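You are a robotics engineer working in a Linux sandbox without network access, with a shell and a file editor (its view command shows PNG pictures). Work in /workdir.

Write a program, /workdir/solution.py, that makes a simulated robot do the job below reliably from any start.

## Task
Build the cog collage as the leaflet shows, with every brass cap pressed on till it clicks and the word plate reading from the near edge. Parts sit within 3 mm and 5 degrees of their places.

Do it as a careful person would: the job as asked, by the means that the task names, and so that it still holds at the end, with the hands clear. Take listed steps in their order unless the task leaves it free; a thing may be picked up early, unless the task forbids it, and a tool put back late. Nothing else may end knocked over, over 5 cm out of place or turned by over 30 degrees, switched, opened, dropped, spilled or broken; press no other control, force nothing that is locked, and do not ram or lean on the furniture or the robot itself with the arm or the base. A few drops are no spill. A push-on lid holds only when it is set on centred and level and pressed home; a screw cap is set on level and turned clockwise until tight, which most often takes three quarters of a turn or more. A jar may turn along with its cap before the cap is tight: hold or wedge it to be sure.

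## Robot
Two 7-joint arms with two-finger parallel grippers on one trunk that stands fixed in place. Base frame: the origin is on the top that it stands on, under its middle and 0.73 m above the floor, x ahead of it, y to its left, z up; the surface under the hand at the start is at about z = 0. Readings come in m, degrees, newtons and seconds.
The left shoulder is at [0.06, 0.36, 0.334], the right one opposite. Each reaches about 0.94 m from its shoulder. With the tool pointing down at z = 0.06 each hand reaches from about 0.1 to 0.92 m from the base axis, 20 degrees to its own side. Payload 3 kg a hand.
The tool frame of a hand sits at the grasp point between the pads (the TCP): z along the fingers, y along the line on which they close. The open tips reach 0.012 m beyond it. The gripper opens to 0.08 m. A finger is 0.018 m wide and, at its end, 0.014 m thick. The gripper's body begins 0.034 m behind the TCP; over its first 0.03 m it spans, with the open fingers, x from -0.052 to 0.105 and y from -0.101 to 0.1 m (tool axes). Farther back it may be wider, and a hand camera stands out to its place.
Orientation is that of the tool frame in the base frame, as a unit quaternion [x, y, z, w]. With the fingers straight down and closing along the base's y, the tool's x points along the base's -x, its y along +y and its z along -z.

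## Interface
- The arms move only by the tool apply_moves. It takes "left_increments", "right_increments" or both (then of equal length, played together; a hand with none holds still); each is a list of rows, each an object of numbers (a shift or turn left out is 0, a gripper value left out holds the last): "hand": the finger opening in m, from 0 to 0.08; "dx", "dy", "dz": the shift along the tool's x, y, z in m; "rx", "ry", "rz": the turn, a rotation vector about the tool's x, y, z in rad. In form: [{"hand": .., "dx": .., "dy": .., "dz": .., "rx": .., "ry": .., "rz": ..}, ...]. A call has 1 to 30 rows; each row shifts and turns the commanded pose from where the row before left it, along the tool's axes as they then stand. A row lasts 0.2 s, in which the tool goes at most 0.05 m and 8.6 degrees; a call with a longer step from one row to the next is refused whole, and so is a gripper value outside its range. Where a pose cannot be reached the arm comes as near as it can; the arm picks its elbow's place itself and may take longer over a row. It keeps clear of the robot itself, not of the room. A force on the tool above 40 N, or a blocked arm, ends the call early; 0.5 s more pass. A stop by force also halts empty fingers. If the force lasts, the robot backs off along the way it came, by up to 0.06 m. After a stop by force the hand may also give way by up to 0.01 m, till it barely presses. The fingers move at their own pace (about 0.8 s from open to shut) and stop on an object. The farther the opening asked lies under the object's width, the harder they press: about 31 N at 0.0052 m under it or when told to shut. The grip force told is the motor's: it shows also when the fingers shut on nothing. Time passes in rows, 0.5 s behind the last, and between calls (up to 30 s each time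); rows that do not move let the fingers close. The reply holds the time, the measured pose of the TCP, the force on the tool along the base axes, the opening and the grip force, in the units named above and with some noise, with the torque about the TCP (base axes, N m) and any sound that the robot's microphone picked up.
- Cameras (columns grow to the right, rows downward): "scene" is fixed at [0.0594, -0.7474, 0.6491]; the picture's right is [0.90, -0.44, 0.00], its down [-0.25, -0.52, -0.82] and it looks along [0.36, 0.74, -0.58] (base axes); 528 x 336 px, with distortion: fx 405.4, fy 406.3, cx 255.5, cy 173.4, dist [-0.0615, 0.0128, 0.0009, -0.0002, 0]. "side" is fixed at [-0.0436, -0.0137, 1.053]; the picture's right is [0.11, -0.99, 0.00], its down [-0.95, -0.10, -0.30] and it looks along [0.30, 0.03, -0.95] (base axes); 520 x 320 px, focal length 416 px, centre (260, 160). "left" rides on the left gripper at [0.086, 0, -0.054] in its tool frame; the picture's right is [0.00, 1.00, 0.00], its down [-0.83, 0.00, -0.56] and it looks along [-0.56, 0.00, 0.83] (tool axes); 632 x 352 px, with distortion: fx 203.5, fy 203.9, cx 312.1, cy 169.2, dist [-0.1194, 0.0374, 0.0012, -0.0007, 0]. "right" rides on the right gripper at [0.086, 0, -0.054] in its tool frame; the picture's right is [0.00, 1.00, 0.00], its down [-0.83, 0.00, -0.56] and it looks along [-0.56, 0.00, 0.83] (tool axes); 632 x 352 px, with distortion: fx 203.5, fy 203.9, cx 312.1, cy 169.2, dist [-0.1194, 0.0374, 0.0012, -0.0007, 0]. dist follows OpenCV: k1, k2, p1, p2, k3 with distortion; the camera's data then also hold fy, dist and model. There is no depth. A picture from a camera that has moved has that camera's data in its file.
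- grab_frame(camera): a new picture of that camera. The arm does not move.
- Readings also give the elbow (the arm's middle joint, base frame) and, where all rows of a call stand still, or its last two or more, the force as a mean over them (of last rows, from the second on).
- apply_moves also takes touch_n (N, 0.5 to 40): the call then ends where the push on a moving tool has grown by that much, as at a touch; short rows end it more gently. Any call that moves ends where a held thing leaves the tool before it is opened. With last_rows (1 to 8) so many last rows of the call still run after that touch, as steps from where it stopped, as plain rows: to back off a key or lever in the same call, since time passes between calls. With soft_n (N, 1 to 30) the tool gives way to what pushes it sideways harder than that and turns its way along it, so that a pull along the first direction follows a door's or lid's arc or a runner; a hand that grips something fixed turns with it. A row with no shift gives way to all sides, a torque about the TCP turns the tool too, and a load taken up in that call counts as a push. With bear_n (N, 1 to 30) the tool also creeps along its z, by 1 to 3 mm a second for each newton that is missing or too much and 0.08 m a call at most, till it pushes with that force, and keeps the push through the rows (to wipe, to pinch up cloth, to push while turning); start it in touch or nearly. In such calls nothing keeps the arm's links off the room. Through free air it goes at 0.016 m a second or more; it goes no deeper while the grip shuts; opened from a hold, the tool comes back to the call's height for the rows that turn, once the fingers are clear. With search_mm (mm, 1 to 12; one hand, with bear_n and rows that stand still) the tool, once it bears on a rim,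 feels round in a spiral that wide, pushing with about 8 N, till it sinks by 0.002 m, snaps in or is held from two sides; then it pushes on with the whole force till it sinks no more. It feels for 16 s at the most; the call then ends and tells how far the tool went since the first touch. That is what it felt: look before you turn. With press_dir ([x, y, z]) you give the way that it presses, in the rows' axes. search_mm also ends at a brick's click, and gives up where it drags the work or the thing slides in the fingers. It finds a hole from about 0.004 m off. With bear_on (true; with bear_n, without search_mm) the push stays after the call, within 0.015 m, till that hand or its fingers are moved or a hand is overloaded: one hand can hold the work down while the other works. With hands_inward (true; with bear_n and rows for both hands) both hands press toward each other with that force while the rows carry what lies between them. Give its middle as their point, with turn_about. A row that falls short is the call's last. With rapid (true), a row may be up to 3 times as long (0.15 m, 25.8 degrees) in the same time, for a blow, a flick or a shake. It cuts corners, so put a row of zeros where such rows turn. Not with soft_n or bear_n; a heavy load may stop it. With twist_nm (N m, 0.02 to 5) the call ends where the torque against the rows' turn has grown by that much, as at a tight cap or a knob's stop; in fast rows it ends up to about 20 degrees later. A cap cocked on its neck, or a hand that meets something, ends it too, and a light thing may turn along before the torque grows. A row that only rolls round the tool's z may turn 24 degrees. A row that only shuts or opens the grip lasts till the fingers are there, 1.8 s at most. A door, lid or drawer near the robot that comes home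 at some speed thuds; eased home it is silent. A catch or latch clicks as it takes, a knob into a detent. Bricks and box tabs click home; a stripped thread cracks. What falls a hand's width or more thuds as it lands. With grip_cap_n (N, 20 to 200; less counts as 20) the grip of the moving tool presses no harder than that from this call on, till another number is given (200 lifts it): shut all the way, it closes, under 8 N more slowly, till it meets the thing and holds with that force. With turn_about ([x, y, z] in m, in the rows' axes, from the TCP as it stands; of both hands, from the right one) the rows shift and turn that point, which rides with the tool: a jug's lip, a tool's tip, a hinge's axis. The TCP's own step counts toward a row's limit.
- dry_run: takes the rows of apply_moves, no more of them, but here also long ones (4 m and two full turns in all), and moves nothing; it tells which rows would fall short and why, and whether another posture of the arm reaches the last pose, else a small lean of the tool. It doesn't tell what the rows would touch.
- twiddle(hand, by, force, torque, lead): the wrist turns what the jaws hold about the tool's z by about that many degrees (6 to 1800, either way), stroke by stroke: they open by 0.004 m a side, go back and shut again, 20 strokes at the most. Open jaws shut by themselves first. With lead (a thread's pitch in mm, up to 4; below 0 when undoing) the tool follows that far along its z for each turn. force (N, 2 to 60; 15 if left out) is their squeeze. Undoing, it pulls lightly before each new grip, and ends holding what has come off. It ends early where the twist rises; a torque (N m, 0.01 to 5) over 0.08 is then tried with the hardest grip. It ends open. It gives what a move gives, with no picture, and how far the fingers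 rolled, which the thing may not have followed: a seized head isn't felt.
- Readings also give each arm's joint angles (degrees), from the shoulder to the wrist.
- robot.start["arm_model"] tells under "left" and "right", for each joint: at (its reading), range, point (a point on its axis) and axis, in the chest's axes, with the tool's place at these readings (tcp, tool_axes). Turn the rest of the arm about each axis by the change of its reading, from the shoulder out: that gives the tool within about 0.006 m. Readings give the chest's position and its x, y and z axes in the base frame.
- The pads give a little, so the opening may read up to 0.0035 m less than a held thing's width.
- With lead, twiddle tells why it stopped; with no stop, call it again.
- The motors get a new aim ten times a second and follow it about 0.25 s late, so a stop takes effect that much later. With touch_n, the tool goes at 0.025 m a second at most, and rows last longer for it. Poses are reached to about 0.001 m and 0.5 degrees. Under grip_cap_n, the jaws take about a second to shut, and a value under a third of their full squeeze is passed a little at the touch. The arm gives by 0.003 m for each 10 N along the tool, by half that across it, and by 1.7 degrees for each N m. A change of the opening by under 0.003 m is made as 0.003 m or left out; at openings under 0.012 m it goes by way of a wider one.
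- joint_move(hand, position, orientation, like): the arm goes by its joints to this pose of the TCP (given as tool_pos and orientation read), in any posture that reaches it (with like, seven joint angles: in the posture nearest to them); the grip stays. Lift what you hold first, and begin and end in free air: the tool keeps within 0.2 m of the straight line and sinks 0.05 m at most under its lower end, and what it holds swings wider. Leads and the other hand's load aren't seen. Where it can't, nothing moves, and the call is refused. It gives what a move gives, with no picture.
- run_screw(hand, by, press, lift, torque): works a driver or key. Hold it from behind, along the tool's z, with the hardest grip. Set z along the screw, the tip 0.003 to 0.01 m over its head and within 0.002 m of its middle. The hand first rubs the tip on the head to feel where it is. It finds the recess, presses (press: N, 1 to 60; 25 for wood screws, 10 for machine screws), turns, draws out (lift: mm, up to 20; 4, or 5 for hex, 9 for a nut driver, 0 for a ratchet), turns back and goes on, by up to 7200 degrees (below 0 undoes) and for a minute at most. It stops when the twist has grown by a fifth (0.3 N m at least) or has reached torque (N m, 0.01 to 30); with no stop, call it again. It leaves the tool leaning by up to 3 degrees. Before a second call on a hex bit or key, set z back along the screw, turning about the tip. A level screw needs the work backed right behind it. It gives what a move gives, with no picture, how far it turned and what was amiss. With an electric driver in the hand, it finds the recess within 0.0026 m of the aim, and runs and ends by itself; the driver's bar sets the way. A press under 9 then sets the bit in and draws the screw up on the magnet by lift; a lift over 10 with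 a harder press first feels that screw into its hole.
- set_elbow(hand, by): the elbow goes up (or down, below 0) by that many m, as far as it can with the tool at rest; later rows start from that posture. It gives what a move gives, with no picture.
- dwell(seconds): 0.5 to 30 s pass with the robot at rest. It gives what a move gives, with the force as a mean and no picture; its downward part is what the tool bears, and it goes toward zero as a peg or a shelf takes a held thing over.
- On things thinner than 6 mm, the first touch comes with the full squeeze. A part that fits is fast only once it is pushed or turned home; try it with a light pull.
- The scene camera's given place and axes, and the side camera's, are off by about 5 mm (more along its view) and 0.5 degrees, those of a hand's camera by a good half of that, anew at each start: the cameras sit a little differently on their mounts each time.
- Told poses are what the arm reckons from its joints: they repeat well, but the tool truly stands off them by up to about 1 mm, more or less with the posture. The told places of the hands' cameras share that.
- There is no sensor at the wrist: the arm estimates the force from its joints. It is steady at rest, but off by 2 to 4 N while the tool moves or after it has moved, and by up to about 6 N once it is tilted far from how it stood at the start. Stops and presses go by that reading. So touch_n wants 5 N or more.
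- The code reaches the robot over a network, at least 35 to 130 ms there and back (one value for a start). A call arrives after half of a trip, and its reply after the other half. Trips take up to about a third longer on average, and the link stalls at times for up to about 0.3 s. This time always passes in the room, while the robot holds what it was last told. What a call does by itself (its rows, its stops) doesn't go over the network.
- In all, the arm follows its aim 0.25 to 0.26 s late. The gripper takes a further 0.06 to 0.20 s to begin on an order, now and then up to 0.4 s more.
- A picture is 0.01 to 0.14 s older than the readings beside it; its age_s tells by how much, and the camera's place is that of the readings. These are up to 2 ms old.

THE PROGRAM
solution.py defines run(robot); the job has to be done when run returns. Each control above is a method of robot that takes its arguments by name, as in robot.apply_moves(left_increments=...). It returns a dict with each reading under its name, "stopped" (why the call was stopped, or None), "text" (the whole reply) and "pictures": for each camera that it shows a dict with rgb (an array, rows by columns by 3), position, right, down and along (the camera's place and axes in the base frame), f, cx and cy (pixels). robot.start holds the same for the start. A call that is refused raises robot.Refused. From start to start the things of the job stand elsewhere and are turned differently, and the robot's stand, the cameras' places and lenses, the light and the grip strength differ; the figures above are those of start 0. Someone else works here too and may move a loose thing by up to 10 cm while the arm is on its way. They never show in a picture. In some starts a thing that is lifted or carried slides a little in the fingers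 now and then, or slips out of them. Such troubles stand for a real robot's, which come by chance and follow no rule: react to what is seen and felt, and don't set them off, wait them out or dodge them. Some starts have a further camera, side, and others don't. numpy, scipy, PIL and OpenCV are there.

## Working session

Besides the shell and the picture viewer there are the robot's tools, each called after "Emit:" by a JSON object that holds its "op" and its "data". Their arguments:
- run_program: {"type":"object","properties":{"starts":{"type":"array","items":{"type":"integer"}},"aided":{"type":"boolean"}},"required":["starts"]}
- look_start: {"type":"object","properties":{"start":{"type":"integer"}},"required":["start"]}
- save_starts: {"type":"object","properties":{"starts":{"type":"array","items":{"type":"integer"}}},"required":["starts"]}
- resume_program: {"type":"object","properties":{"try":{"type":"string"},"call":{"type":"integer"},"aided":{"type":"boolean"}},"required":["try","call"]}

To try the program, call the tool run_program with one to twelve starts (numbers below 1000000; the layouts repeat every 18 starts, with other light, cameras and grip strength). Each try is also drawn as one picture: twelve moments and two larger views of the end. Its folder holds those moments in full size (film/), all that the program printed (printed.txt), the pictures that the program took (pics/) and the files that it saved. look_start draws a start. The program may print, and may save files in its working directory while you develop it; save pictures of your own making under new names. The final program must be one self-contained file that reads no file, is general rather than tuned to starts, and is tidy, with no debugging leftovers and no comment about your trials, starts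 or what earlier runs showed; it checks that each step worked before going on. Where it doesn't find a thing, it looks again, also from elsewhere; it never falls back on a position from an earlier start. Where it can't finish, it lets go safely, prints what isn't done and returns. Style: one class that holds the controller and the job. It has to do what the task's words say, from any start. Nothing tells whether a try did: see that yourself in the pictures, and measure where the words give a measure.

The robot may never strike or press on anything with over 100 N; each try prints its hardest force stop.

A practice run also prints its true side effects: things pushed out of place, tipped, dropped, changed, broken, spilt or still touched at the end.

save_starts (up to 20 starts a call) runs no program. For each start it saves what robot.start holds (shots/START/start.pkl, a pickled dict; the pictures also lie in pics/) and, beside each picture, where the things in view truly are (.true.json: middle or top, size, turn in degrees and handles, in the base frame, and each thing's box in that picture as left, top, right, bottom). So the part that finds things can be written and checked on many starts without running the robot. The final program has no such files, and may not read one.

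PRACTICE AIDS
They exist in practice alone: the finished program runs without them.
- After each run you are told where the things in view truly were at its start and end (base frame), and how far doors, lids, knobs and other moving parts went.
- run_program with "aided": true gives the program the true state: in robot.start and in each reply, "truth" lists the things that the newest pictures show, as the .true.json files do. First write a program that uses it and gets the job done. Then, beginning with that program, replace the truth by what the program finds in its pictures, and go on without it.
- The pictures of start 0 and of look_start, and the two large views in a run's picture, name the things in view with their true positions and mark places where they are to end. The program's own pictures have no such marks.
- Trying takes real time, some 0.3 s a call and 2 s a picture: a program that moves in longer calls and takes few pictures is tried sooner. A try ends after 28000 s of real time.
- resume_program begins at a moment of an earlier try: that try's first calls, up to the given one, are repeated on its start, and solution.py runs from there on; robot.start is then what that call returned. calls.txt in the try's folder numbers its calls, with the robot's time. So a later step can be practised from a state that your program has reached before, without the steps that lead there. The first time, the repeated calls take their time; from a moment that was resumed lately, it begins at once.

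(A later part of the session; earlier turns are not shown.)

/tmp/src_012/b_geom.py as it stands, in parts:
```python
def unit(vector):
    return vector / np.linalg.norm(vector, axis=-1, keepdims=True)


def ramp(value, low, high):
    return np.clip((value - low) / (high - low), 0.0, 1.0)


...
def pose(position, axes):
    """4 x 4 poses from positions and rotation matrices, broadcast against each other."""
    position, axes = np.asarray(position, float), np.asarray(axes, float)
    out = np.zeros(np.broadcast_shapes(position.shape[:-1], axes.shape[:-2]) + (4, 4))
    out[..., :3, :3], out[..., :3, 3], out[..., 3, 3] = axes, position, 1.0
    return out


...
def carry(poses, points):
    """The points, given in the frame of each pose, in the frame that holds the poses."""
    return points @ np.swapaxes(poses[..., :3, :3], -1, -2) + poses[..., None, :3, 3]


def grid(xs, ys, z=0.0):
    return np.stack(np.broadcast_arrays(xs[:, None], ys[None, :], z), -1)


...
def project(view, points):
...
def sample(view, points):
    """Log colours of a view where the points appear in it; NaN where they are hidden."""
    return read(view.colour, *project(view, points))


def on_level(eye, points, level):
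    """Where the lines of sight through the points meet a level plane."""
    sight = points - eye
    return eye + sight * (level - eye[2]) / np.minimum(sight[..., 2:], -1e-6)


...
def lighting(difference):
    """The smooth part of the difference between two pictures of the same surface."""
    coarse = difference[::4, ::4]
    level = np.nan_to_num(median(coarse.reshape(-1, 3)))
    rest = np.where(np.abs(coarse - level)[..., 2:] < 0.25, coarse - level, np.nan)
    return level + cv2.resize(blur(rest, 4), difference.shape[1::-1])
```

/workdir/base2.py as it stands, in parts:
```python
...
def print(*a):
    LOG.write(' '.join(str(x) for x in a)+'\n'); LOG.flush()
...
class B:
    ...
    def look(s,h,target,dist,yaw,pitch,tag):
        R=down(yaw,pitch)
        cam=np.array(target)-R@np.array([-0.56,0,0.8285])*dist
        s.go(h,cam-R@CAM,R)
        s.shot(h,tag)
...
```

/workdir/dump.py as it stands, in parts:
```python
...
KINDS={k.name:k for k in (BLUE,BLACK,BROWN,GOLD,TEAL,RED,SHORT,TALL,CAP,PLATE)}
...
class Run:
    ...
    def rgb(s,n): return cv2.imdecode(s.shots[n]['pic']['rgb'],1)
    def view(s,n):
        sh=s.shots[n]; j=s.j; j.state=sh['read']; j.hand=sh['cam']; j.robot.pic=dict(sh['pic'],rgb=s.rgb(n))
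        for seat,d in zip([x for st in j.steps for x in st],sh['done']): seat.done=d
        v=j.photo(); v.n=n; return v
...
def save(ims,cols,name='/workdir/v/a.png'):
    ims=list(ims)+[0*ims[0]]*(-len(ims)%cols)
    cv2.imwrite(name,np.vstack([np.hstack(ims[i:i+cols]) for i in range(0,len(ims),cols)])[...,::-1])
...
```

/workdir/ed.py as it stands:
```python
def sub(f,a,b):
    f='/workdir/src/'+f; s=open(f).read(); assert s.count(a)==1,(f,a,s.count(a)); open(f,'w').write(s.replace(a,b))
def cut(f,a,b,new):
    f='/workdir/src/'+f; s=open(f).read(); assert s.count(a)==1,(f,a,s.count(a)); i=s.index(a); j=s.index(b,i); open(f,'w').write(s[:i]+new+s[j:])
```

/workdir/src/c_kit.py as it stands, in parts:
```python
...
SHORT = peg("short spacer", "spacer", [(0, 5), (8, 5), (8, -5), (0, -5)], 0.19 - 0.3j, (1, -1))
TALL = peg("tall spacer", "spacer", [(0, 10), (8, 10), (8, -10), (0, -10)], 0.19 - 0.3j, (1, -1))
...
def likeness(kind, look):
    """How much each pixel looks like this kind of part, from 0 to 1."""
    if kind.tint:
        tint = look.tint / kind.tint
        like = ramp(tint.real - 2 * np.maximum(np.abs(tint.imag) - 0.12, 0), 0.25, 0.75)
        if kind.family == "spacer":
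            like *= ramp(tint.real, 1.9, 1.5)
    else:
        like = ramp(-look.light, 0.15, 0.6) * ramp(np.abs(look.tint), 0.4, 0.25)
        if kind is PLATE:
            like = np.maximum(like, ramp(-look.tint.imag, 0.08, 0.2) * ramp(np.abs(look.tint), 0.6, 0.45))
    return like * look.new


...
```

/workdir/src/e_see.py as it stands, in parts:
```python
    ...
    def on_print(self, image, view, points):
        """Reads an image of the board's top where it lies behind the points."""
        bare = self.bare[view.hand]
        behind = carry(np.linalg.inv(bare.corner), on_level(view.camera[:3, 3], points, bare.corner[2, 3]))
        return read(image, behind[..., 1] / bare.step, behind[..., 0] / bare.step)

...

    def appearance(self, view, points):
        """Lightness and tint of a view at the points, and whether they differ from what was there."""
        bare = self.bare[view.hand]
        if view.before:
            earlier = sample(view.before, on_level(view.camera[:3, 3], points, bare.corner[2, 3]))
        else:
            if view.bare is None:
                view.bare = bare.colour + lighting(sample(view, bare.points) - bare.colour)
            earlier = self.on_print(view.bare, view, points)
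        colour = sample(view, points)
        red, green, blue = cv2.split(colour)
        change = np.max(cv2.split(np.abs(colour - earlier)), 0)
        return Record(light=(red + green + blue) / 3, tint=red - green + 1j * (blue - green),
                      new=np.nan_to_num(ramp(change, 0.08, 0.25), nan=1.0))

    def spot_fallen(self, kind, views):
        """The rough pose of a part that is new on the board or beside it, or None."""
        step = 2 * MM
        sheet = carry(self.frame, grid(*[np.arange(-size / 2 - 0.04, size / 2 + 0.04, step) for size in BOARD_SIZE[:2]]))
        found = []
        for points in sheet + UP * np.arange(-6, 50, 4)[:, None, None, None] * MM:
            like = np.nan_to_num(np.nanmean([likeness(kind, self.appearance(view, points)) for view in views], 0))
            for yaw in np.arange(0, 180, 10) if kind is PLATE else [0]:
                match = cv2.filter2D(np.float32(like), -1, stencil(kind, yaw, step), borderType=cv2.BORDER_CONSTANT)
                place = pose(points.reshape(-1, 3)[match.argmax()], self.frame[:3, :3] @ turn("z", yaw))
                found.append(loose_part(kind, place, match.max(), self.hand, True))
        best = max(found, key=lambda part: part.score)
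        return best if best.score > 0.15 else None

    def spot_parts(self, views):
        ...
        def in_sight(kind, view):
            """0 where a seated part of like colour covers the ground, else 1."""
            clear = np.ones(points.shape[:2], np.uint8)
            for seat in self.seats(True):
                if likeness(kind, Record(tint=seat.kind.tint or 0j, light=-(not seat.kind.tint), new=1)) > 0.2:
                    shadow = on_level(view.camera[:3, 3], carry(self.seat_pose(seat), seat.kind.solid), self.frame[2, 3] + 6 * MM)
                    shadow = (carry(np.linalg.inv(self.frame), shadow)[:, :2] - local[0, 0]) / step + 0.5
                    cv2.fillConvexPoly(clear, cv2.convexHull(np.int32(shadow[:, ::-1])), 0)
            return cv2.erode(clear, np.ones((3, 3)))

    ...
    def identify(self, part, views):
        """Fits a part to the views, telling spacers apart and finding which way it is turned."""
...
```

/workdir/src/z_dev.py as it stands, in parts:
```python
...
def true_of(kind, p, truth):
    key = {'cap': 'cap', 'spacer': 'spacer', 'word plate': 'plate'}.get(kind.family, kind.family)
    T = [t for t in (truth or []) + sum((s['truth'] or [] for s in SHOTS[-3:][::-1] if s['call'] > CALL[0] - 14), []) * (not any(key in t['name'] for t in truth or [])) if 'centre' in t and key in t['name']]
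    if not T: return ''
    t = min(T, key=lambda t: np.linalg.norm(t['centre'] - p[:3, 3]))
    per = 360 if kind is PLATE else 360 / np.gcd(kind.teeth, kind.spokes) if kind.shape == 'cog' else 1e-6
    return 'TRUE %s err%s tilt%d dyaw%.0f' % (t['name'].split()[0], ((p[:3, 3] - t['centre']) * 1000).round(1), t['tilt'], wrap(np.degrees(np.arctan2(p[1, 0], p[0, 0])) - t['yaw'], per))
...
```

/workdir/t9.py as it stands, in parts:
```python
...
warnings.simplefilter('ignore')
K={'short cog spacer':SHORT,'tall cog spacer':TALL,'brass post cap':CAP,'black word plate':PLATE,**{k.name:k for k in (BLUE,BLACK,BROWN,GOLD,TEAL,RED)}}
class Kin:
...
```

```bash
cd /workdir && cat >> dump.py <<'EOF'
def fallen(r,k):
    e=r.events[k]; V=[]
    for n,b in zip(e[2],e[3]):
        vb=r.view(b); v=r.view(n); v.before=vb; V.append(v)
    return KINDS[e[1]],V
def newthing(r,k):
    e=r.events[k]; key={'cap':'cap','word plate':'plate'}.get(e[1],e[1].replace(' spacer',' cog spacer'))
    old=[t for n in e[3] for t in r.shots[n]['truth'] or [] if 'centre' in t]
    if 'spacer' in key: key='spacer'
    T=[t for n in e[2] for t in r.shots[n]['truth'] or [] if 'centre' in t and key in t['name'] and abs(t['centre'][0]-r.j.frame[0,3])<.125 and abs(t['centre'][1]-r.j.frame[1,3])<.165
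       and not any(o['name']==t['name'] and np.allclose(o['centre'],t['centre'],atol=.003) for o in old)]
    return T[0] if T else None
def dcrop(r,v,middle,rad,size=160):
    t=np.linspace(-rad,rad,size); sight=middle-v.camera[:3,3]; across=unit(np.cross(v.camera[:3,1],sight))
    fr=pose(v.camera[:3,3],np.stack([across,np.cross(unit(sight),across),unit(sight)],1))
    P=carry(fr,grid(t,t,np.linalg.norm(sight))).transpose(1,0,2)
    im=cv2.remap(r.rgb(v.n),*[np.float32(a) for a in project(v,P)],cv2.INTER_LINEAR)
    d=sample(v,P)-sample(v.before,on_level(v.camera[:3,3],P,r.j.frame[2,3]))
    return np.vstack([im,np.uint8(np.clip(128+250*np.nan_to_num(d),0,255))])
EOF
cat > t14.py <<'EOF'
from dump import *
ims=[]
for name in ('013_start5','013_start13'):
    r=Run(name); seen=[]
    for k,e in enumerate(r.events):
        if e[0]=='fallen' and 'spacer' in e[1]:
            t=newthing(r,k)
            if t is None or any(np.allclose(t['centre'],c,atol=.003) for c in seen): continue
            seen.append(t['centre']); print(name,k,t['name'],t['centre'],t['tilt'])
            kind,V=fallen(r,k)
            ims+=[dcrop(r,v,np.array(t['centre']),0.03,130) for v in V]
save(ims,9)
EOF
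OMP_NUM_THREADS=1 python t14.py
```

```text
013_start5 18 short cog spacer [0.386, -0.092, 0.028] 0
013_start5 26 tall cog spacer [0.32, -0.003, 0.031] 90
013_start5 36 short cog spacer [0.394, -0.096, 0.028] 0
013_start5 39 short cog spacer [0.354, 0.004, 0.028] 0
013_start13 17 short cog spacer [0.392, -0.082, 0.028] 0
013_start13 20 short cog spacer [0.358, -0.094, 0.028] 0
013_start13 23 short cog spacer [0.375, 0.012, 0.028] 180
013_start13 30 short cog spacer [0.381, 0.014, 0.034] 180
013_start13 63 short cog spacer [0.375, 0.013, 0.034] 180
```

View /workdir/v/a.png

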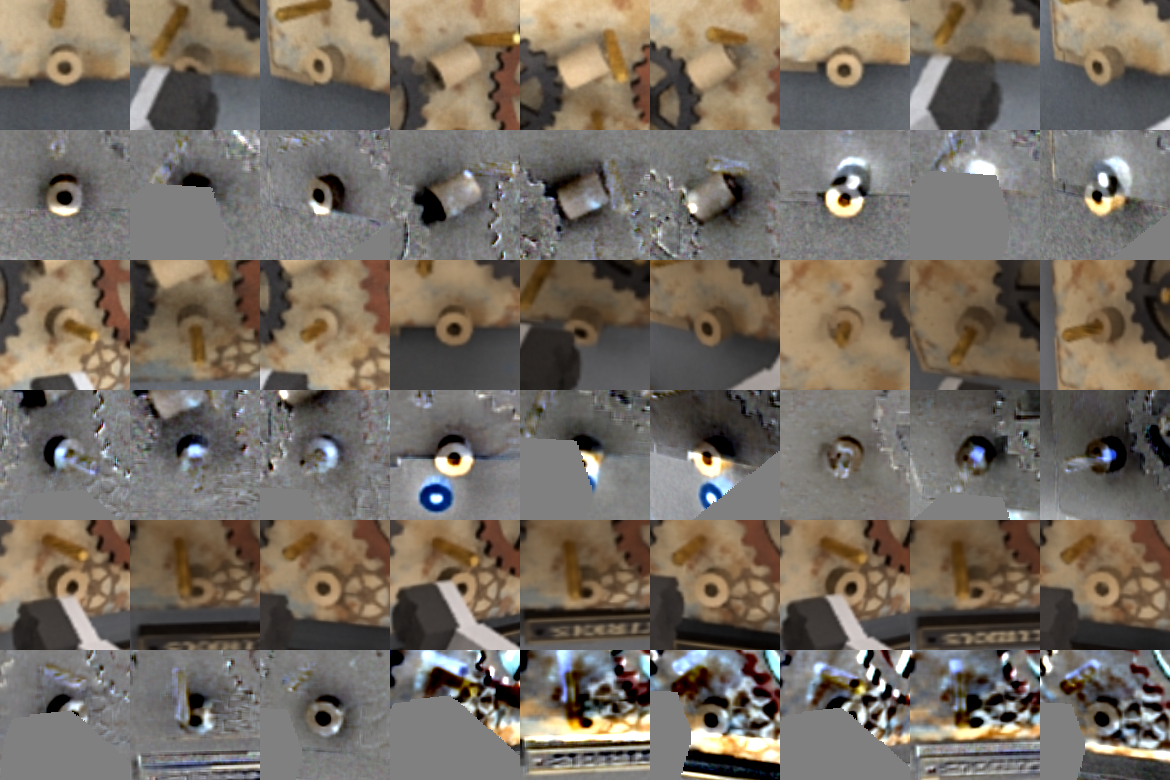

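```bash
cd /workdir && sed -n '660,684p' runs/013_start13/log.txt | sed 's/ q3,4 \[[^]]*\]//' | cut -c1-190 | awk '{$1=$1};1'; cat > t11.py <<'EOF'
from dump import *
r=Run('013_start13'); last={}
for n,s in enumerate(r.shots):
    for t in s['truth'] or []:
        if 'board' in t['name'] or t['name']=='brown cog':
            v=(tuple(t.get('centre',())),t.get('tilt'),t.get('yaw'))
            o=last.get(t['name'])
            if v[0] and (o is None or not np.allclose(o[0],v[0],atol=.0015)) and (t['name']!='brown cog' or n>35): print(n,s['call'],t['name'],v); last[t['name']]=v
EOF
OMP_NUM_THREADS=1 python t11.py
```

```text
< plan_fitting [T(354.8 -210.6 26.3|120 0 0) T(308.3 8.2 38.6|75 0 0)] 1.8s
> take tall spacerP(354.8 -210.6 20.8|yaw0 tilt0) s1.0 T(354.8 -210.6 26.3|120 0 0)
#416 r 9 T(355.1 -211.0 73.2|120 0 0) o79.6 F [-0.7, 0.7, 0.4] t 676.6
photo v90
sees tall spacer 0.99 TRUE tall err[-0.2 0.4 -0.2] tilt0 dyaw0
#418 r 1 T(355.1 -210.9 73.1|120 0 0) o28.4 F [-0.8, 0.6, 0.5] t 678.2
#419 r 1 {'touch_n': 8} T(354.4 -210.6 48.2|120 0 0) o28.4 F [0.9, -0.2, -0.1] t 679.7
#420 r 8 {'touch_n': 6} T(354.2 -211.2 26.5|120 -0 -0) o28.4 F [0.4, -0.4, 0.0] t 681.9
#421 r 1 T(354.2 -211.3 26.5|120 -0 -0) o14.8 F [0.4, -0.4, 0.0] t 683.1
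#422 r 2 T(354.9 -210.3 48.3|120 -0 -0) o14.8 F [0.4, -0.3, 1.1] t 684.1
< take True 5.9s
> fit_on seat:red T(308.3 8.2 38.6|75 0 0)
#423 r 11 T(308.6 8.1 93.2|75 0 0) o14.8 F [1.1, 0.1, 0.4] t 687.0
#424 r 1 T(308.7 7.8 85.5|75 -0 0) o14.8 F [-0.3, -1.1, 1.6] t 687.8
#425 r 16 {'touch_n': 6} T(308.1 7.6 38.4|75 -0 -0) o14.8 F [0.1, 0.7, 0.7] t 692.0 touch
< fit_on True 9.9s
#426 r 1 T(308.1 7.6 38.4|75 -0 -0) o20.8 F [0.0, 0.8, 0.5] t 693.0
#427 r 1 T(308.7 8.0 60.7|75 -0 -0) o20.8 F [1.5, 0.8, 0.0] t 693.8
> confirm seat:red
> find_on_board tall spacer
#428 r 1 T(301.0 10.1 62.4|75 -0 -0) o77.6 F [-18.4, 2.5, 7.9] t 695.1
#429 r 13 T(365.4 -79.6 102.3|-0 30 0) o80.0 F [0.6, -1.0, -0.2] t 698.4
photo v91
#431 r 7 T(327.9 -9.8 109.9|0 5 -0) o80.0 F [0.2, -0.9, 0.9] t 700.6
photo v92
36 143 brown cog ((0.41, -0.225, 0.018), 0, -90.0)
46 200 brown cog ((0.387, 0.012, 0.04), 35, -55.0)
49 222 brown cog ((0.333, 0.063, 0.03), 0, -24.0)
91 430 brown cog ((0.343, 0.065, 0.036), 0, -27.0)
168 698 brown cog ((0.335, 0.063, 0.036), 0, -25.0)
230 916 brown cog ((0.332, 0.064, 0.035), 1, -23.0)
268 1090 brown cog ((0.332, 0.063, 0.03), 0, -23.0)
```

```bash
cd /workdir && cat > t15.py <<'EOF'
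from dump import *
import dump
def cases(names,want):
    for name in names:
        r=Run(name); seen=[]
        for k,e in enumerate(r.events):
            if e[0]=='fallen' and want in e[1]:
                if name=='013_start13' and 27<k<100 and want=='spacer': continue
                t=newthing(r,k)
                if t is None:
                    if len([s for s in seen if s is None])<3: seen.append(None); yield r,k,None
                    continue
                if any(c is not None and np.allclose(t['centre'],c,atol=.003) for c in seen): continue
                seen.append(t['centre']); yield r,k,t
for want in sys.argv[1].split(','):
  for r,k,t in cases(sys.argv[2:],want):
    kind,V=fallen(r,k)
    if t: kind={'short cog spacer':SHORT,'tall cog spacer':TALL}.get(t['name'],kind)
    p=r.j.spot_fallen(kind,V)
    if p is None: print(k,'none',t and t['name']); continue
    f=r.j.identify(p,V); c=np.array(t['centre']) if t else p.pose[:3,3]
    print(k,'%-6s'%(t['name'][:5] if t else 'PHANT'),'spot %.2f'%p.score,((p.pose[:3,3]-c)*1e3).round().astype(int),'id %.2f'%f.score,((f.pose[:3,3]-c)*1e3).round(1),'tilt %.0f/%s'%(np.degrees(np.arccos(np.clip(f.pose[2,2],-1,1))),t and t['tilt']),f.each)
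EOF
python - <<'EOF'
from ed import *
cut('e_see.py','    def appearance(','    def spot_fallen','''    def appearance(self, view, points):
        """Lightness and tint of a view at the points, and whether they differ from what was there."""
        bare, colour = self.bare[view.hand], sample(view, points)
        if view.before:
            earlier = sample(view.before, on_level(view.camera[:3, 3], points, bare.corner[2, 3]))
            new = ramp(np.max(cv2.split(np.abs(colour - earlier)), 0), 0.04, 0.2)
        else:
            if view.bare is None:
                view.bare = bare.colour + lighting(sample(view, bare.points) - bare.colour)
            change = np.max(cv2.split(np.abs(colour - self.on_print(view.bare, view, points))), 0)
            new = np.nan_to_num(ramp(change, 0.08, 0.25), nan=1.0)
        red, green, blue = cv2.split(colour)
        return Record(light=(red + green + blue) / 3, tint=red - green + 1j * (blue - green), new=new, compared=bool(view.before))

''')
sub('c_kit.py','''        if kind.family == "spacer":
            like *= ramp(tint.real, 1.9, 1.5)
''','''        if kind.family == "spacer":
            like = ramp(tint.real, 0.25, 0.6) if look.compared else like * ramp(tint.real, 1.9, 1.5)
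''')
sub('e_see.py','light=-(not seat.kind.tint), new=1)','light=-(not seat.kind.tint), new=1, compared=False)')
EOF
OMP_NUM_THREADS=1 python t15.py spacer,cap 013_start5 013_start13
```

```text
18 short  spot 0.53 [ 5 -7 -4] id 0.16 [-9.4 -3.8  2.5] tilt 90/0 [0.1  0.34 0.02]
26 tall   spot 0.49 [ -5 -12  -3] id 0.17 [-7.1 -8.6  0.5] tilt 72/90 [0.27 0.25 0.14]
36 short  spot 0.68 [ 3 -1  4] id 0.33 [ 1.4 -0.5 -0.5] tilt 0/0 [ 0.59 -0.15  0.57]
39 short  spot 0.48 [  33 -105   -4] id 0.13 [  38.3 -105.3  -17.4] tilt 67/0 [0.21 0.12 0.21]
41 PHANT  spot 0.40 [0 0 0] id 0.08 [ 7.8  6.7 -4.6] tilt 85/None [0.08 0.   0.32]
45 PHANT  spot 0.41 [0 0 0] id 0.11 [ 9.9 10.  -8.5] tilt 44/None [0.11 0.   0.36]
49 PHANT  spot 0.41 [0 0 0] id 0.19 [-2.2 10.2 -0.4] tilt 80/None [0.44 0.29 0.  ]
17 short  spot 0.56 [-1  1  9] id 0.40 [ 1.6 -0.7 -0.2] tilt 0/0 [0.51 0.16 0.53]
20 short  spot 0.46 [ 70 -17  21] id 0.24 [ 95.6 -58.9 -10.8] tilt 70/0 [0.29 0.   0.59]
23 short  spot 0.50 [-8 -3  9] id 0.23 [-4.9 -1.8  5. ] tilt 45/180 [0.26 0.18 0.41]
165 brass  spot 0.75 [-1  0  2] id 0.48 [-0.2  1.4  4.5] tilt 51/180 [0.54 0.49 0.55]
170 PHANT  spot 0.42 [0 0 0] id 0.57 [ 49.1 -79.4 -51. ] tilt 0/None [0.86 0.84 0.  ]
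177 brass  spot 0.90 [ 0 -1 -2] id 0.59 [-0.4 -0.4 -0.5] tilt 0/0 [0.15 0.78 0.85]
181 brass  spot 0.99 [-2  0  2] id 0.43 [-0.  -0.3 -0.5] tilt 0/0 [0.77 0.52 0.  ]
188 brass  spot 0.90 [ 0 -2  2] id 0.89 [ 0.7 -0.2 -0.3] tilt 178/180 [0.93 0.94 0.96]
195 brass  spot 0.91 [0 1 1] id 0.48 [-0.4 -0.6  0.6] tilt 37/0 [0.71 0.39 0.48]
106 brass  spot 0.74 [ 0 -3 -1] id 0.46 [-0.5 -0.2 -0.2] tilt 0/0 [0.42 0.45 0.51]
110 brass  spot 0.98 [ 1 -3 -1] id 0.78 [0.1 0.1 0.7] tilt 87/90 [0.84 0.8  0.87]
115 brass  spot 0.93 [ 0  2 -1] id 0.56 [ 0.7 -0.8 -0.2] tilt 0/0 [0.   0.83 0.87]
120 brass  spot 0.91 [-2 -1  6] id 0.55 [-0.6 -1.   7.2] tilt 44/180 [0.69 0.55 0.55]
128 brass  spot 0.88 [ 1  0 10] id 0.54 [0.8 1.6 5.2] tilt 146/180 [0.48 0.52 0.77]
132 brass  spot 0.78 [ 0  2 10] id 0.48 [0.8 2.1 4. ] tilt 152/180 [0.66 0.43 0.5 ]
```

```bash
cd /workdir && ls && wc -l src/*.py && cat mk.sh && cat src/a_head.py src/b_geom.py src/c_kit.py src/d_init.py
```

```text
base.py
base2.py
cal.pkl
cal0.py
cal1.py
cal2.py
cal_7_left.pkl
cal_7_right.pkl
cal_8_left.pkl
cal_8_right.pkl
col.pkl
data.py
dump.py
ed.py
exp1.py
exp2.py
exp3.py
exp4.py
exp5.py
exp6.py
exp7.py
kin.py
mk.sh
mont.py
o1.txt
o2.txt
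off.py
pics
prof
rep.sh
rep2.py
runs
shots
solution.py
src
start0
t1.py
t10.py
t11.py
t12.py
t13.py
t14.py
t15.py
t2.py
t3.py
t4.py
t5.py
t6.py
t7.py
t8.py
t9.py
truth.py
v
   14 src/a_head.py
  136 src/b_geom.py
  165 src/c_kit.py
   41 src/d_init.py
  343 src/e_see.py
  212 src/f_plan.py
   74 src/g_move.py
  304 src/h_job.py
  113 src/z_dev.py
 1402 total
#!/bin/sh
cd /workdir
if [ "$1" = final ]; then cat src/[a-y]_*.py > solution.py; else cat src/[a-z]_*.py > solution.py; fi
python -c "import ast;ast.parse(open('solution.py').read())" && wc -l solution.py
"""Builds the cog collage: finds each part with the hand cameras and fits it on its post."""
import warnings
from contextlib import suppress
from itertools import product
from types import SimpleNamespace as Record

import cv2
import numpy as np
from scipy.optimize import least_squares
from scipy.spatial.transform import Rotation

MM = 0.001
UP = np.array([0.0, 0.0, 1.0])
SIDE = {"left": 1, "right": -1}


def unit(vector):
    return vector / np.linalg.norm(vector, axis=-1, keepdims=True)


def ramp(value, low, high):
    return np.clip((value - low) / (high - low), 0.0, 1.0)


def wrap(degrees, period=360.0):
    return (degrees + period / 2) % period - period / 2


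def turn(axes, *degrees):
    """Rotation matrices from Euler angles, which may be arrays."""
    angles = np.stack(np.broadcast_arrays(*degrees), -1)
    flat = Rotation.from_euler(axes, angles.reshape(-1, len(degrees)), degrees=True).as_matrix()
    return flat.reshape(angles.shape[:-1] + (3, 3))


def pose(position, axes):
    """4 x 4 poses from positions and rotation matrices, broadcast against each other."""
    position, axes = np.asarray(position, float), np.asarray(axes, float)
    out = np.zeros(np.broadcast_shapes(position.shape[:-1], axes.shape[:-2]) + (4, 4))
    out[..., :3, :3], out[..., :3, 3], out[..., 3, 3] = axes, position, 1.0
    return out


def shifted(poses, offset):
    return pose(poses[..., :3, 3] + offset, poses[..., :3, :3])


def between(start, goal, shift=np.inf, degrees=np.inf, count=1):
    """Evenly spaced poses after start up to goal: count of them, or more to keep the steps this small."""
    way = goal[:3, 3] - start[:3, 3]
    angle = Rotation.from_matrix(goal[:3, :3] @ start[:3, :3].T).as_rotvec(degrees=True)
    count = int(np.ceil(max(count, np.linalg.norm(way) / shift, np.linalg.norm(angle) / degrees)))
    share = np.arange(1, count + 1)[:, None] / count
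    return pose(start[:3, 3] + share * way, Rotation.from_rotvec(share * angle, degrees=True).as_matrix() @ start[:3, :3])


def carry(poses, points):
    """The points, given in the frame of each pose, in the frame that holds the poses."""
    return points @ np.swapaxes(poses[..., :3, :3], -1, -2) + poses[..., None, :3, 3]


def grid(xs, ys, z=0.0):
    return np.stack(np.broadcast_arrays(xs[:, None], ys[None, :], z), -1)


def blur(image, sigma):
    """Gaussian blur that skips missing pixels."""
    known = np.isfinite(image).astype(np.float32)
    total = cv2.GaussianBlur(np.nan_to_num(image).astype(np.float32), (0, 0), sigma)
    return total / np.maximum(cv2.GaussianBlur(known, (0, 0), sigma), 1e-3)


def median(stack):
    """The median along the first axis, skipping missing values."""
    ordered, count = np.sort(stack, 0), np.isfinite(stack).sum(0, keepdims=True)
    return sum(np.take_along_axis(ordered, index // 2, 0)[0] for index in (count - 1, count)) / 2


def correlation(samples, pattern):
    """How well each row of samples matches a pattern; it fades when over half of them are missing."""
    pattern = pattern + 0 * samples
    samples, pattern = [rows - np.nanmean(rows, -1, keepdims=True) for rows in (samples, pattern)]
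    match = np.nanmean(samples * pattern, -1) / np.nanstd(samples, -1) / np.nanstd(pattern, -1)
    return np.nan_to_num(match) * ramp(np.isfinite(samples).mean(-1), 0, 0.5)


def read(image, columns, rows):
    """Interpolated values of an image; NaN outside it."""
    return cv2.remap(image, columns.astype(np.float32), rows.astype(np.float32),
                     cv2.INTER_LINEAR, borderValue=(np.nan,) * 4)


def project(view, points):
    local = np.float32(points - view.camera[:3, 3]).reshape(-1, 3) @ np.float32(view.camera[:3, :3])
    x, y, depth = local.T.reshape((3,) + points.shape[:-1])
    depth = np.maximum(depth, 0.3 * np.hypot(x, y))
    x, y = x / depth, y / depth
    fx, fy, cx, cy, k1, k2, p1, p2, k3 = view.lens
    r2 = x * x + y * y
    radial = 1 + r2 * (k1 + r2 * (k2 + r2 * k3))
    return (fx * (x * radial + 2 * p1 * x * y + p2 * (r2 + 2 * x * x)) + cx,
            fy * (y * radial + 2 * p2 * x * y + p1 * (r2 + 2 * y * y)) + cy)


def sample(view, points):
    """Log colours of a view where the points appear in it; NaN where they are hidden."""
    return read(view.colour, *project(view, points))


def on_level(eye, points, level):
    """Where the lines of sight through the points meet a level plane."""
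    sight = points - eye
    return eye + sight * (level - eye[2]) / np.minimum(sight[..., 2:], -1e-6)


def climb(score, start, spread, rounds, samples=120):
    """Maximises score(candidates, progress) by sampling round the best candidates so far."""
    random = np.random.default_rng(0)
    mean, shape = np.array(start, float), np.diag(np.square(spread))
    for step in range(rounds):
        trial = random.multivariate_normal(mean, shape, samples)
        best = trial[np.argsort(-score(trial, step / (rounds - 1)))[:samples // 8]]
        shape = 0.3 * shape + 0.7 * (best - mean).T @ (best - mean) / len(best)
        mean = best.mean(0)
    return mean


def tilting(start, end):
    """The smallest rotation that takes one direction to another."""
    axis = np.cross(start, end)
    angle = np.arctan2(np.linalg.norm(axis), start @ end)
    return Rotation.from_rotvec(unit(axis + 1e-12) * angle).as_matrix()


def steepness(views, points):
    """Weights that favour near views which look straight down on the points."""
    sights = [np.float32(points - view.camera[:3, 3]) for view in views]
    return np.array([(sight[..., 2] / np.einsum("...i,...i", sight, sight)) ** 4 for sight in sights])


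def blend(images, weights):
    return np.nansum(images * weights, 0) / (np.isfinite(images) * weights).sum(0)


def lighting(difference):
    """The smooth part of the difference between two pictures of the same surface."""
    coarse = difference[::4, ::4]
    level = np.nan_to_num(median(coarse.reshape(-1, 3)))
    rest = np.where(np.abs(coarse - level)[..., 2:] < 0.25, coarse - level, np.nan)
    return level + cv2.resize(blur(rest, 4), difference.shape[1::-1])


def circle(radius, height, count):
    angle = np.linspace(0, 2 * np.pi, count, endpoint=False)
    return np.stack([radius * np.cos(angle), radius * np.sin(angle), height + 0 * angle], -1) * MM


def lathe(profile, step):
    """Points on the surface that (radius, height) corners in mm sweep about z."""
    rings = np.vstack([np.linspace(a, b, int(np.hypot(*np.subtract(b, a)) / step) + 2)
                       for a, b in zip(profile, profile[1:])])
    return np.vstack([circle(radius, z, int(6.3 * radius / step) + 1) for radius, z in rings])


def box(xs, ys, zs, step):
    """Points on the faces of a box whose limits are given in mm."""
    ticks = [np.linspace(low, high, int((high - low) / step) + 2) for low, high in (xs, ys, zs)]
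    points = np.stack(np.meshgrid(*ticks), -1).reshape(-1, 3)
    return points[((points == points.min(0)) | (points == points.max(0))).any(1)] * MM


# Each kind of part is described about its middle, with z along its hole.  tint is its hue as
# log(red / green) + j log(blue / green), None for black; width is what the fingers hold, and
# they may reach down to floor.
def cog(name, radius, teeth, spokes, tint):
    faces = (-3,) if tint else (-3, -7)
    return Record(
        name=name + " cog", family=name + " cog", shape="cog", tint=tint, teeth=teeth,
        spokes=spokes, radius=radius * MM, half=7 * MM, fringe=1.7 * MM, width=19.5 * MM,
        floor=-3 * MM, holes=(),
        outline=np.vstack([circle(radius, z, 48) for z in faces]),
        solid=lathe([(0, 7), (10, 7), (10, -3), (radius + 2, -3), (radius + 2, -7)], 0.7))


def peg(name, family, profile, tint, holes):
    radius, half = np.max(profile, 0)
    return Record(
        name=name, family=family, shape="peg", tint=tint, radius=radius * MM, half=half * MM,
        fringe=0.0, width=2 * max(radius, half) * MM, floor=-half * MM, holes=holes,
        outline=np.vstack([circle(r, z, 24 if r else 1) for r, z in profile]),
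        solid=lathe(profile, 0.7))


BLUE = cog("blue", 21, 12, 0, -0.27 + 0.28j)
BLACK = cog("black", 33, 20, 5, None)
BROWN = cog("brown", 41, 24, 6, 0.47 - 0.33j)
GOLD = cog("gold", 23, 14, 0, 0.28 - 0.74j)
TEAL = cog("teal", 28, 16, 4, -0.38 - 0.09j)
RED = cog("red", 28, 16, 6, 0.82 - 0.10j)
SHORT = peg("short spacer", "spacer", [(0, 5), (8, 5), (8, -5), (0, -5)], 0.19 - 0.3j, (1, -1))
TALL = peg("tall spacer", "spacer", [(0, 10), (8, 10), (8, -10), (0, -10)], 0.19 - 0.3j, (1, -1))
CAP = peg("cap", "cap", [(0, 7), (3.4, 6.6), (6, 5.2), (7.2, 3.4), (7.2, -6.6), (0, -6.6)], 0.25 - 0.69j, (-1,))
PLATE = Record(
    name="word plate", family="word plate", shape="plate", tint=None, radius=46 * MM,
    half=4.5 * MM, fringe=0.0, width=22 * MM, floor=-4.5 * MM, holes=(),
    outline=box((-45, 45), (-11, 11), (-4.5, 4.5), 99), solid=box((-45, 45), (-11, 11), (-4.5, 4.5), 0.7))
WORD = np.array([[dot == "#" for dot in row] for row in (
    "..######..###...##..#####.....##....####.....##...##...####.",
    ".####..#..###...##.########..###...##..###..###...##.###.##.",
    "####......###...#...###.###..###..##....##..###....#.###....",
    "####......###...#...###.###..###..##....###.###....#.#####..",
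    "###.......###...#...######...###.###....###.###....#..#####.",
    "###.......###...#...######...###..##....###.###....#...#####",
    "####......###...#...######...###..##....###.###....#.....###",
    "####......####.##...##..###..###..###...##...###..#..##..###",
    ".#######...#####...####..###.###...######....######..######.")], float)
# The plate's face, one dot to a millimetre: the word inside a border.
FACE = blur(np.pad(np.pad(np.pad(WORD, ((4, 5), (13, 13))), 1, constant_values=1), 1), 0.7).T.ravel()
FACE_POINTS = grid(np.arange(-44.5, 45) * MM, np.arange(10.5, -11, -1) * MM, PLATE.half).reshape(-1, 3)

# The board as the leaflet draws it, in mm from the middle of its top: x away from the near edge,
# y to the left.  Posts and pins are (x, y, height).
BOARD_SIZE = np.array([170, 250, 12]) * MM
POSTS = {name: np.array(place) * MM for name, place in {
    "brown": (22, 72, 22), "teal": (44, 14, 32), "red": (-2, 18, 42), "black": (30, -38, 22),
    "gold": (48, -84, 32), "blue": (-16, -84, 22),
    "left pin": (-58, 59, 9), "right pin": (-58, -15, 9)}.items()}
LEAFLET_WIDTH, LEAFLET_DEPTH, LEAFLET_HEIGHT, LEAFLET_SLOPE = 0.42, 0.21, 0.27, np.tan(np.radians(60))

# The leaflet's steps; each seat is (kind, its posts, height of its underside in mm).
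STEPS = (
    [(BLUE, ["blue"], 0), (BLACK, ["black"], 0), (BROWN, ["brown"], 0)],
    [(SHORT, ["teal"], 0), (SHORT, ["gold"], 0), (TALL, ["red"], 0)],
    [(GOLD, ["gold"], 10), (TEAL, ["teal"], 10)],
    [(RED, ["red"], 20)],
    [(CAP, [post], POSTS[post][2] / MM - 7) for post in POSTS if "pin" not in post],
    [(PLATE, ["left pin", "right pin"], 0)])

# The robot.  Tool orientations are DOWN turned by yaw, then pitched and rolled.
DOWN = np.diag([-1.0, 1.0, -1.0])
SHOULDER = {hand: np.array([0.06, 0.36 * side, 0.334]) for hand, side in SIDE.items()}
CAMERA = pose([0.086, 0, -0.054], turn("y", -34.23) @ turn("z", 90))
FLANGE = 0.207
LIFT = 0.022
PITCHES = (-25, -18, -10, 0, 10, 20, 30, 38, 45, 52)
HAND_BODY = np.vstack([
    box((-22, 22), (-101, 101), (-60, -34), 5), box((-32, 32), (-103, 101), (-160, -60), 12),
    box((-52, -25), (-20, 20), (-85, -41), 6), box((70, 112), (-25, 25), (-88, -48), 6),
    box((-45, 45), (-45, 45), (-260, -105), 15)])
FINGER = box((-9, 9), (0, 14), (-34, 12), 2.5)
FINGER[:, :2] *= 1 + ramp(FINGER[:, 2:], 12 * MM, -22 * MM) * [0.22, 0.86]
MAP = grid(np.arange(-0.1, 0.8, MM), np.arange(-0.8, 0.8, MM))


def loose_part(kind, place, score=1.0, hand=None, fallen=False):
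    """A part that lies about; hand is the one to take it, fallen says that it is sought on the board."""
    return Record(kind=kind, pose=place, score=score, hand=hand, fallen=fallen)


def orient(yaw, pitch=0.0, roll=0.0):
    return DOWN @ turn("ZYX", -np.asarray(yaw, float), pitch, roll)


def aimed(target, axes, distance, right=0.0, up=0.0):
    """Tool poses from which the camera sees the target, so many degrees off its picture's middle."""
    sight = (CAMERA[:3, :3] @ turn("YX", right, up))[..., 2] * np.asarray(distance)[..., None]
    return pose(target - (axes @ (CAMERA[:3, 3] + sight)[..., None])[..., 0], axes)


def hand_points(opening):
    finger = FINGER + [0, opening / 2, 0]
    return np.vstack([finger, finger * [1, -1, 1], HAND_BODY])


def cells(points):
    """The indices of points in a height map."""
    index = np.clip((points[..., :2] - MAP[0, 0, :2]) / MM + 0.5, 0, np.array(MAP.shape[:2]) - 1).astype(int)
    return index[..., 0], index[..., 1]


def overlap(heights, place, points):
    """How deep points at this pose reach into a height map; below 0 they are clear of it."""
    points = carry(place, points)
    return (heights[cells(points)] - points[:, 2]).max()


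def alignment(kind, axes, axis):
    """The cosine between axes of a part; a spacer is the same either way up."""
    return np.abs(axes @ axis) if len(kind.holes) == 2 else axes @ axis


def likeness(kind, look):
    """How much each pixel looks like this kind of part, from 0 to 1."""
    if kind.tint:
        tint = look.tint / kind.tint
        like = ramp(tint.real - 2 * np.maximum(np.abs(tint.imag) - 0.12, 0), 0.25, 0.75)
        if kind.family == "spacer":
            like = ramp(tint.real, 0.25, 0.6) if look.compared else like * ramp(tint.real, 1.9, 1.5)
    else:
        like = ramp(-look.light, 0.15, 0.6) * ramp(np.abs(look.tint), 0.4, 0.25)
        if kind is PLATE:
            like = np.maximum(like, ramp(-look.tint.imag, 0.08, 0.2) * ramp(np.abs(look.tint), 0.6, 0.45))
    return like * look.new


def stencil(kind, yaw, step):
    """A filter that answers 1 to a part's footprint standing alone."""
    ticks = np.arange(-int(kind.radius / step) - 5, int(kind.radius / step) + 6) * step
    local = grid(ticks, ticks) @ turn("z", yaw)
    if kind is PLATE:
        depth = (PLATE.outline.max(0) - np.abs(local))[..., :2].min(-1)
    else:
        depth = kind.radius - np.linalg.norm(local, axis=-1)
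    inside, outside = (depth > MM) & (depth < 9 * MM), (depth < -4 * MM) & (depth > -9 * MM)
    return np.float32(inside / inside.sum() - outside / outside.sum())


class CogCollage:
    """Drives both arms, keeps track of the parts and builds the collage."""

    def __init__(self, robot):
        self.robot = robot
        self.state = robot.start
        self.aim = {hand: self.tool(hand) for hand in SIDE}
        self.mount = {hand: np.eye(4) for hand in SIDE}
        self.grey = {}
        self.board = {}
        self.bare = {}
        self.before = {}
        self.frame = None
        self.mat = None
        self.leaflet_back = np.inf
        self.terrain = np.full(MAP.shape[:2], 0.28, np.float32)
        self.hand = None
        self.held = None
        self.loose = []
        self.doubts = []
        self.failed = []
        self.snapped = False
        self.steps = [[Record(kind=kind, posts=posts, level=level * MM, done=False)
                       for kind, posts, level in step] for step in STEPS]

    def tool(self, hand):
        axes = Rotation.from_quat(self.state[hand + "_orientation"]).as_matrix()
        return pose(self.state[hand + "_tool_pos"], axes)

    def opening(self):
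        return self.state[self.hand + "_opening"]

    def seats(self, done):
        return [seat for step in self.steps for seat in step if seat.done == done]

    def seat_pose(self, seat):
        """Where a part belongs; its x, the way to read the word, points to the right."""
        x, y, _ = np.mean([POSTS[post] for post in seat.posts], 0)
        return self.board[self.hand] @ pose([x, y, seat.level + seat.kind.half], turn("z", -90))
```

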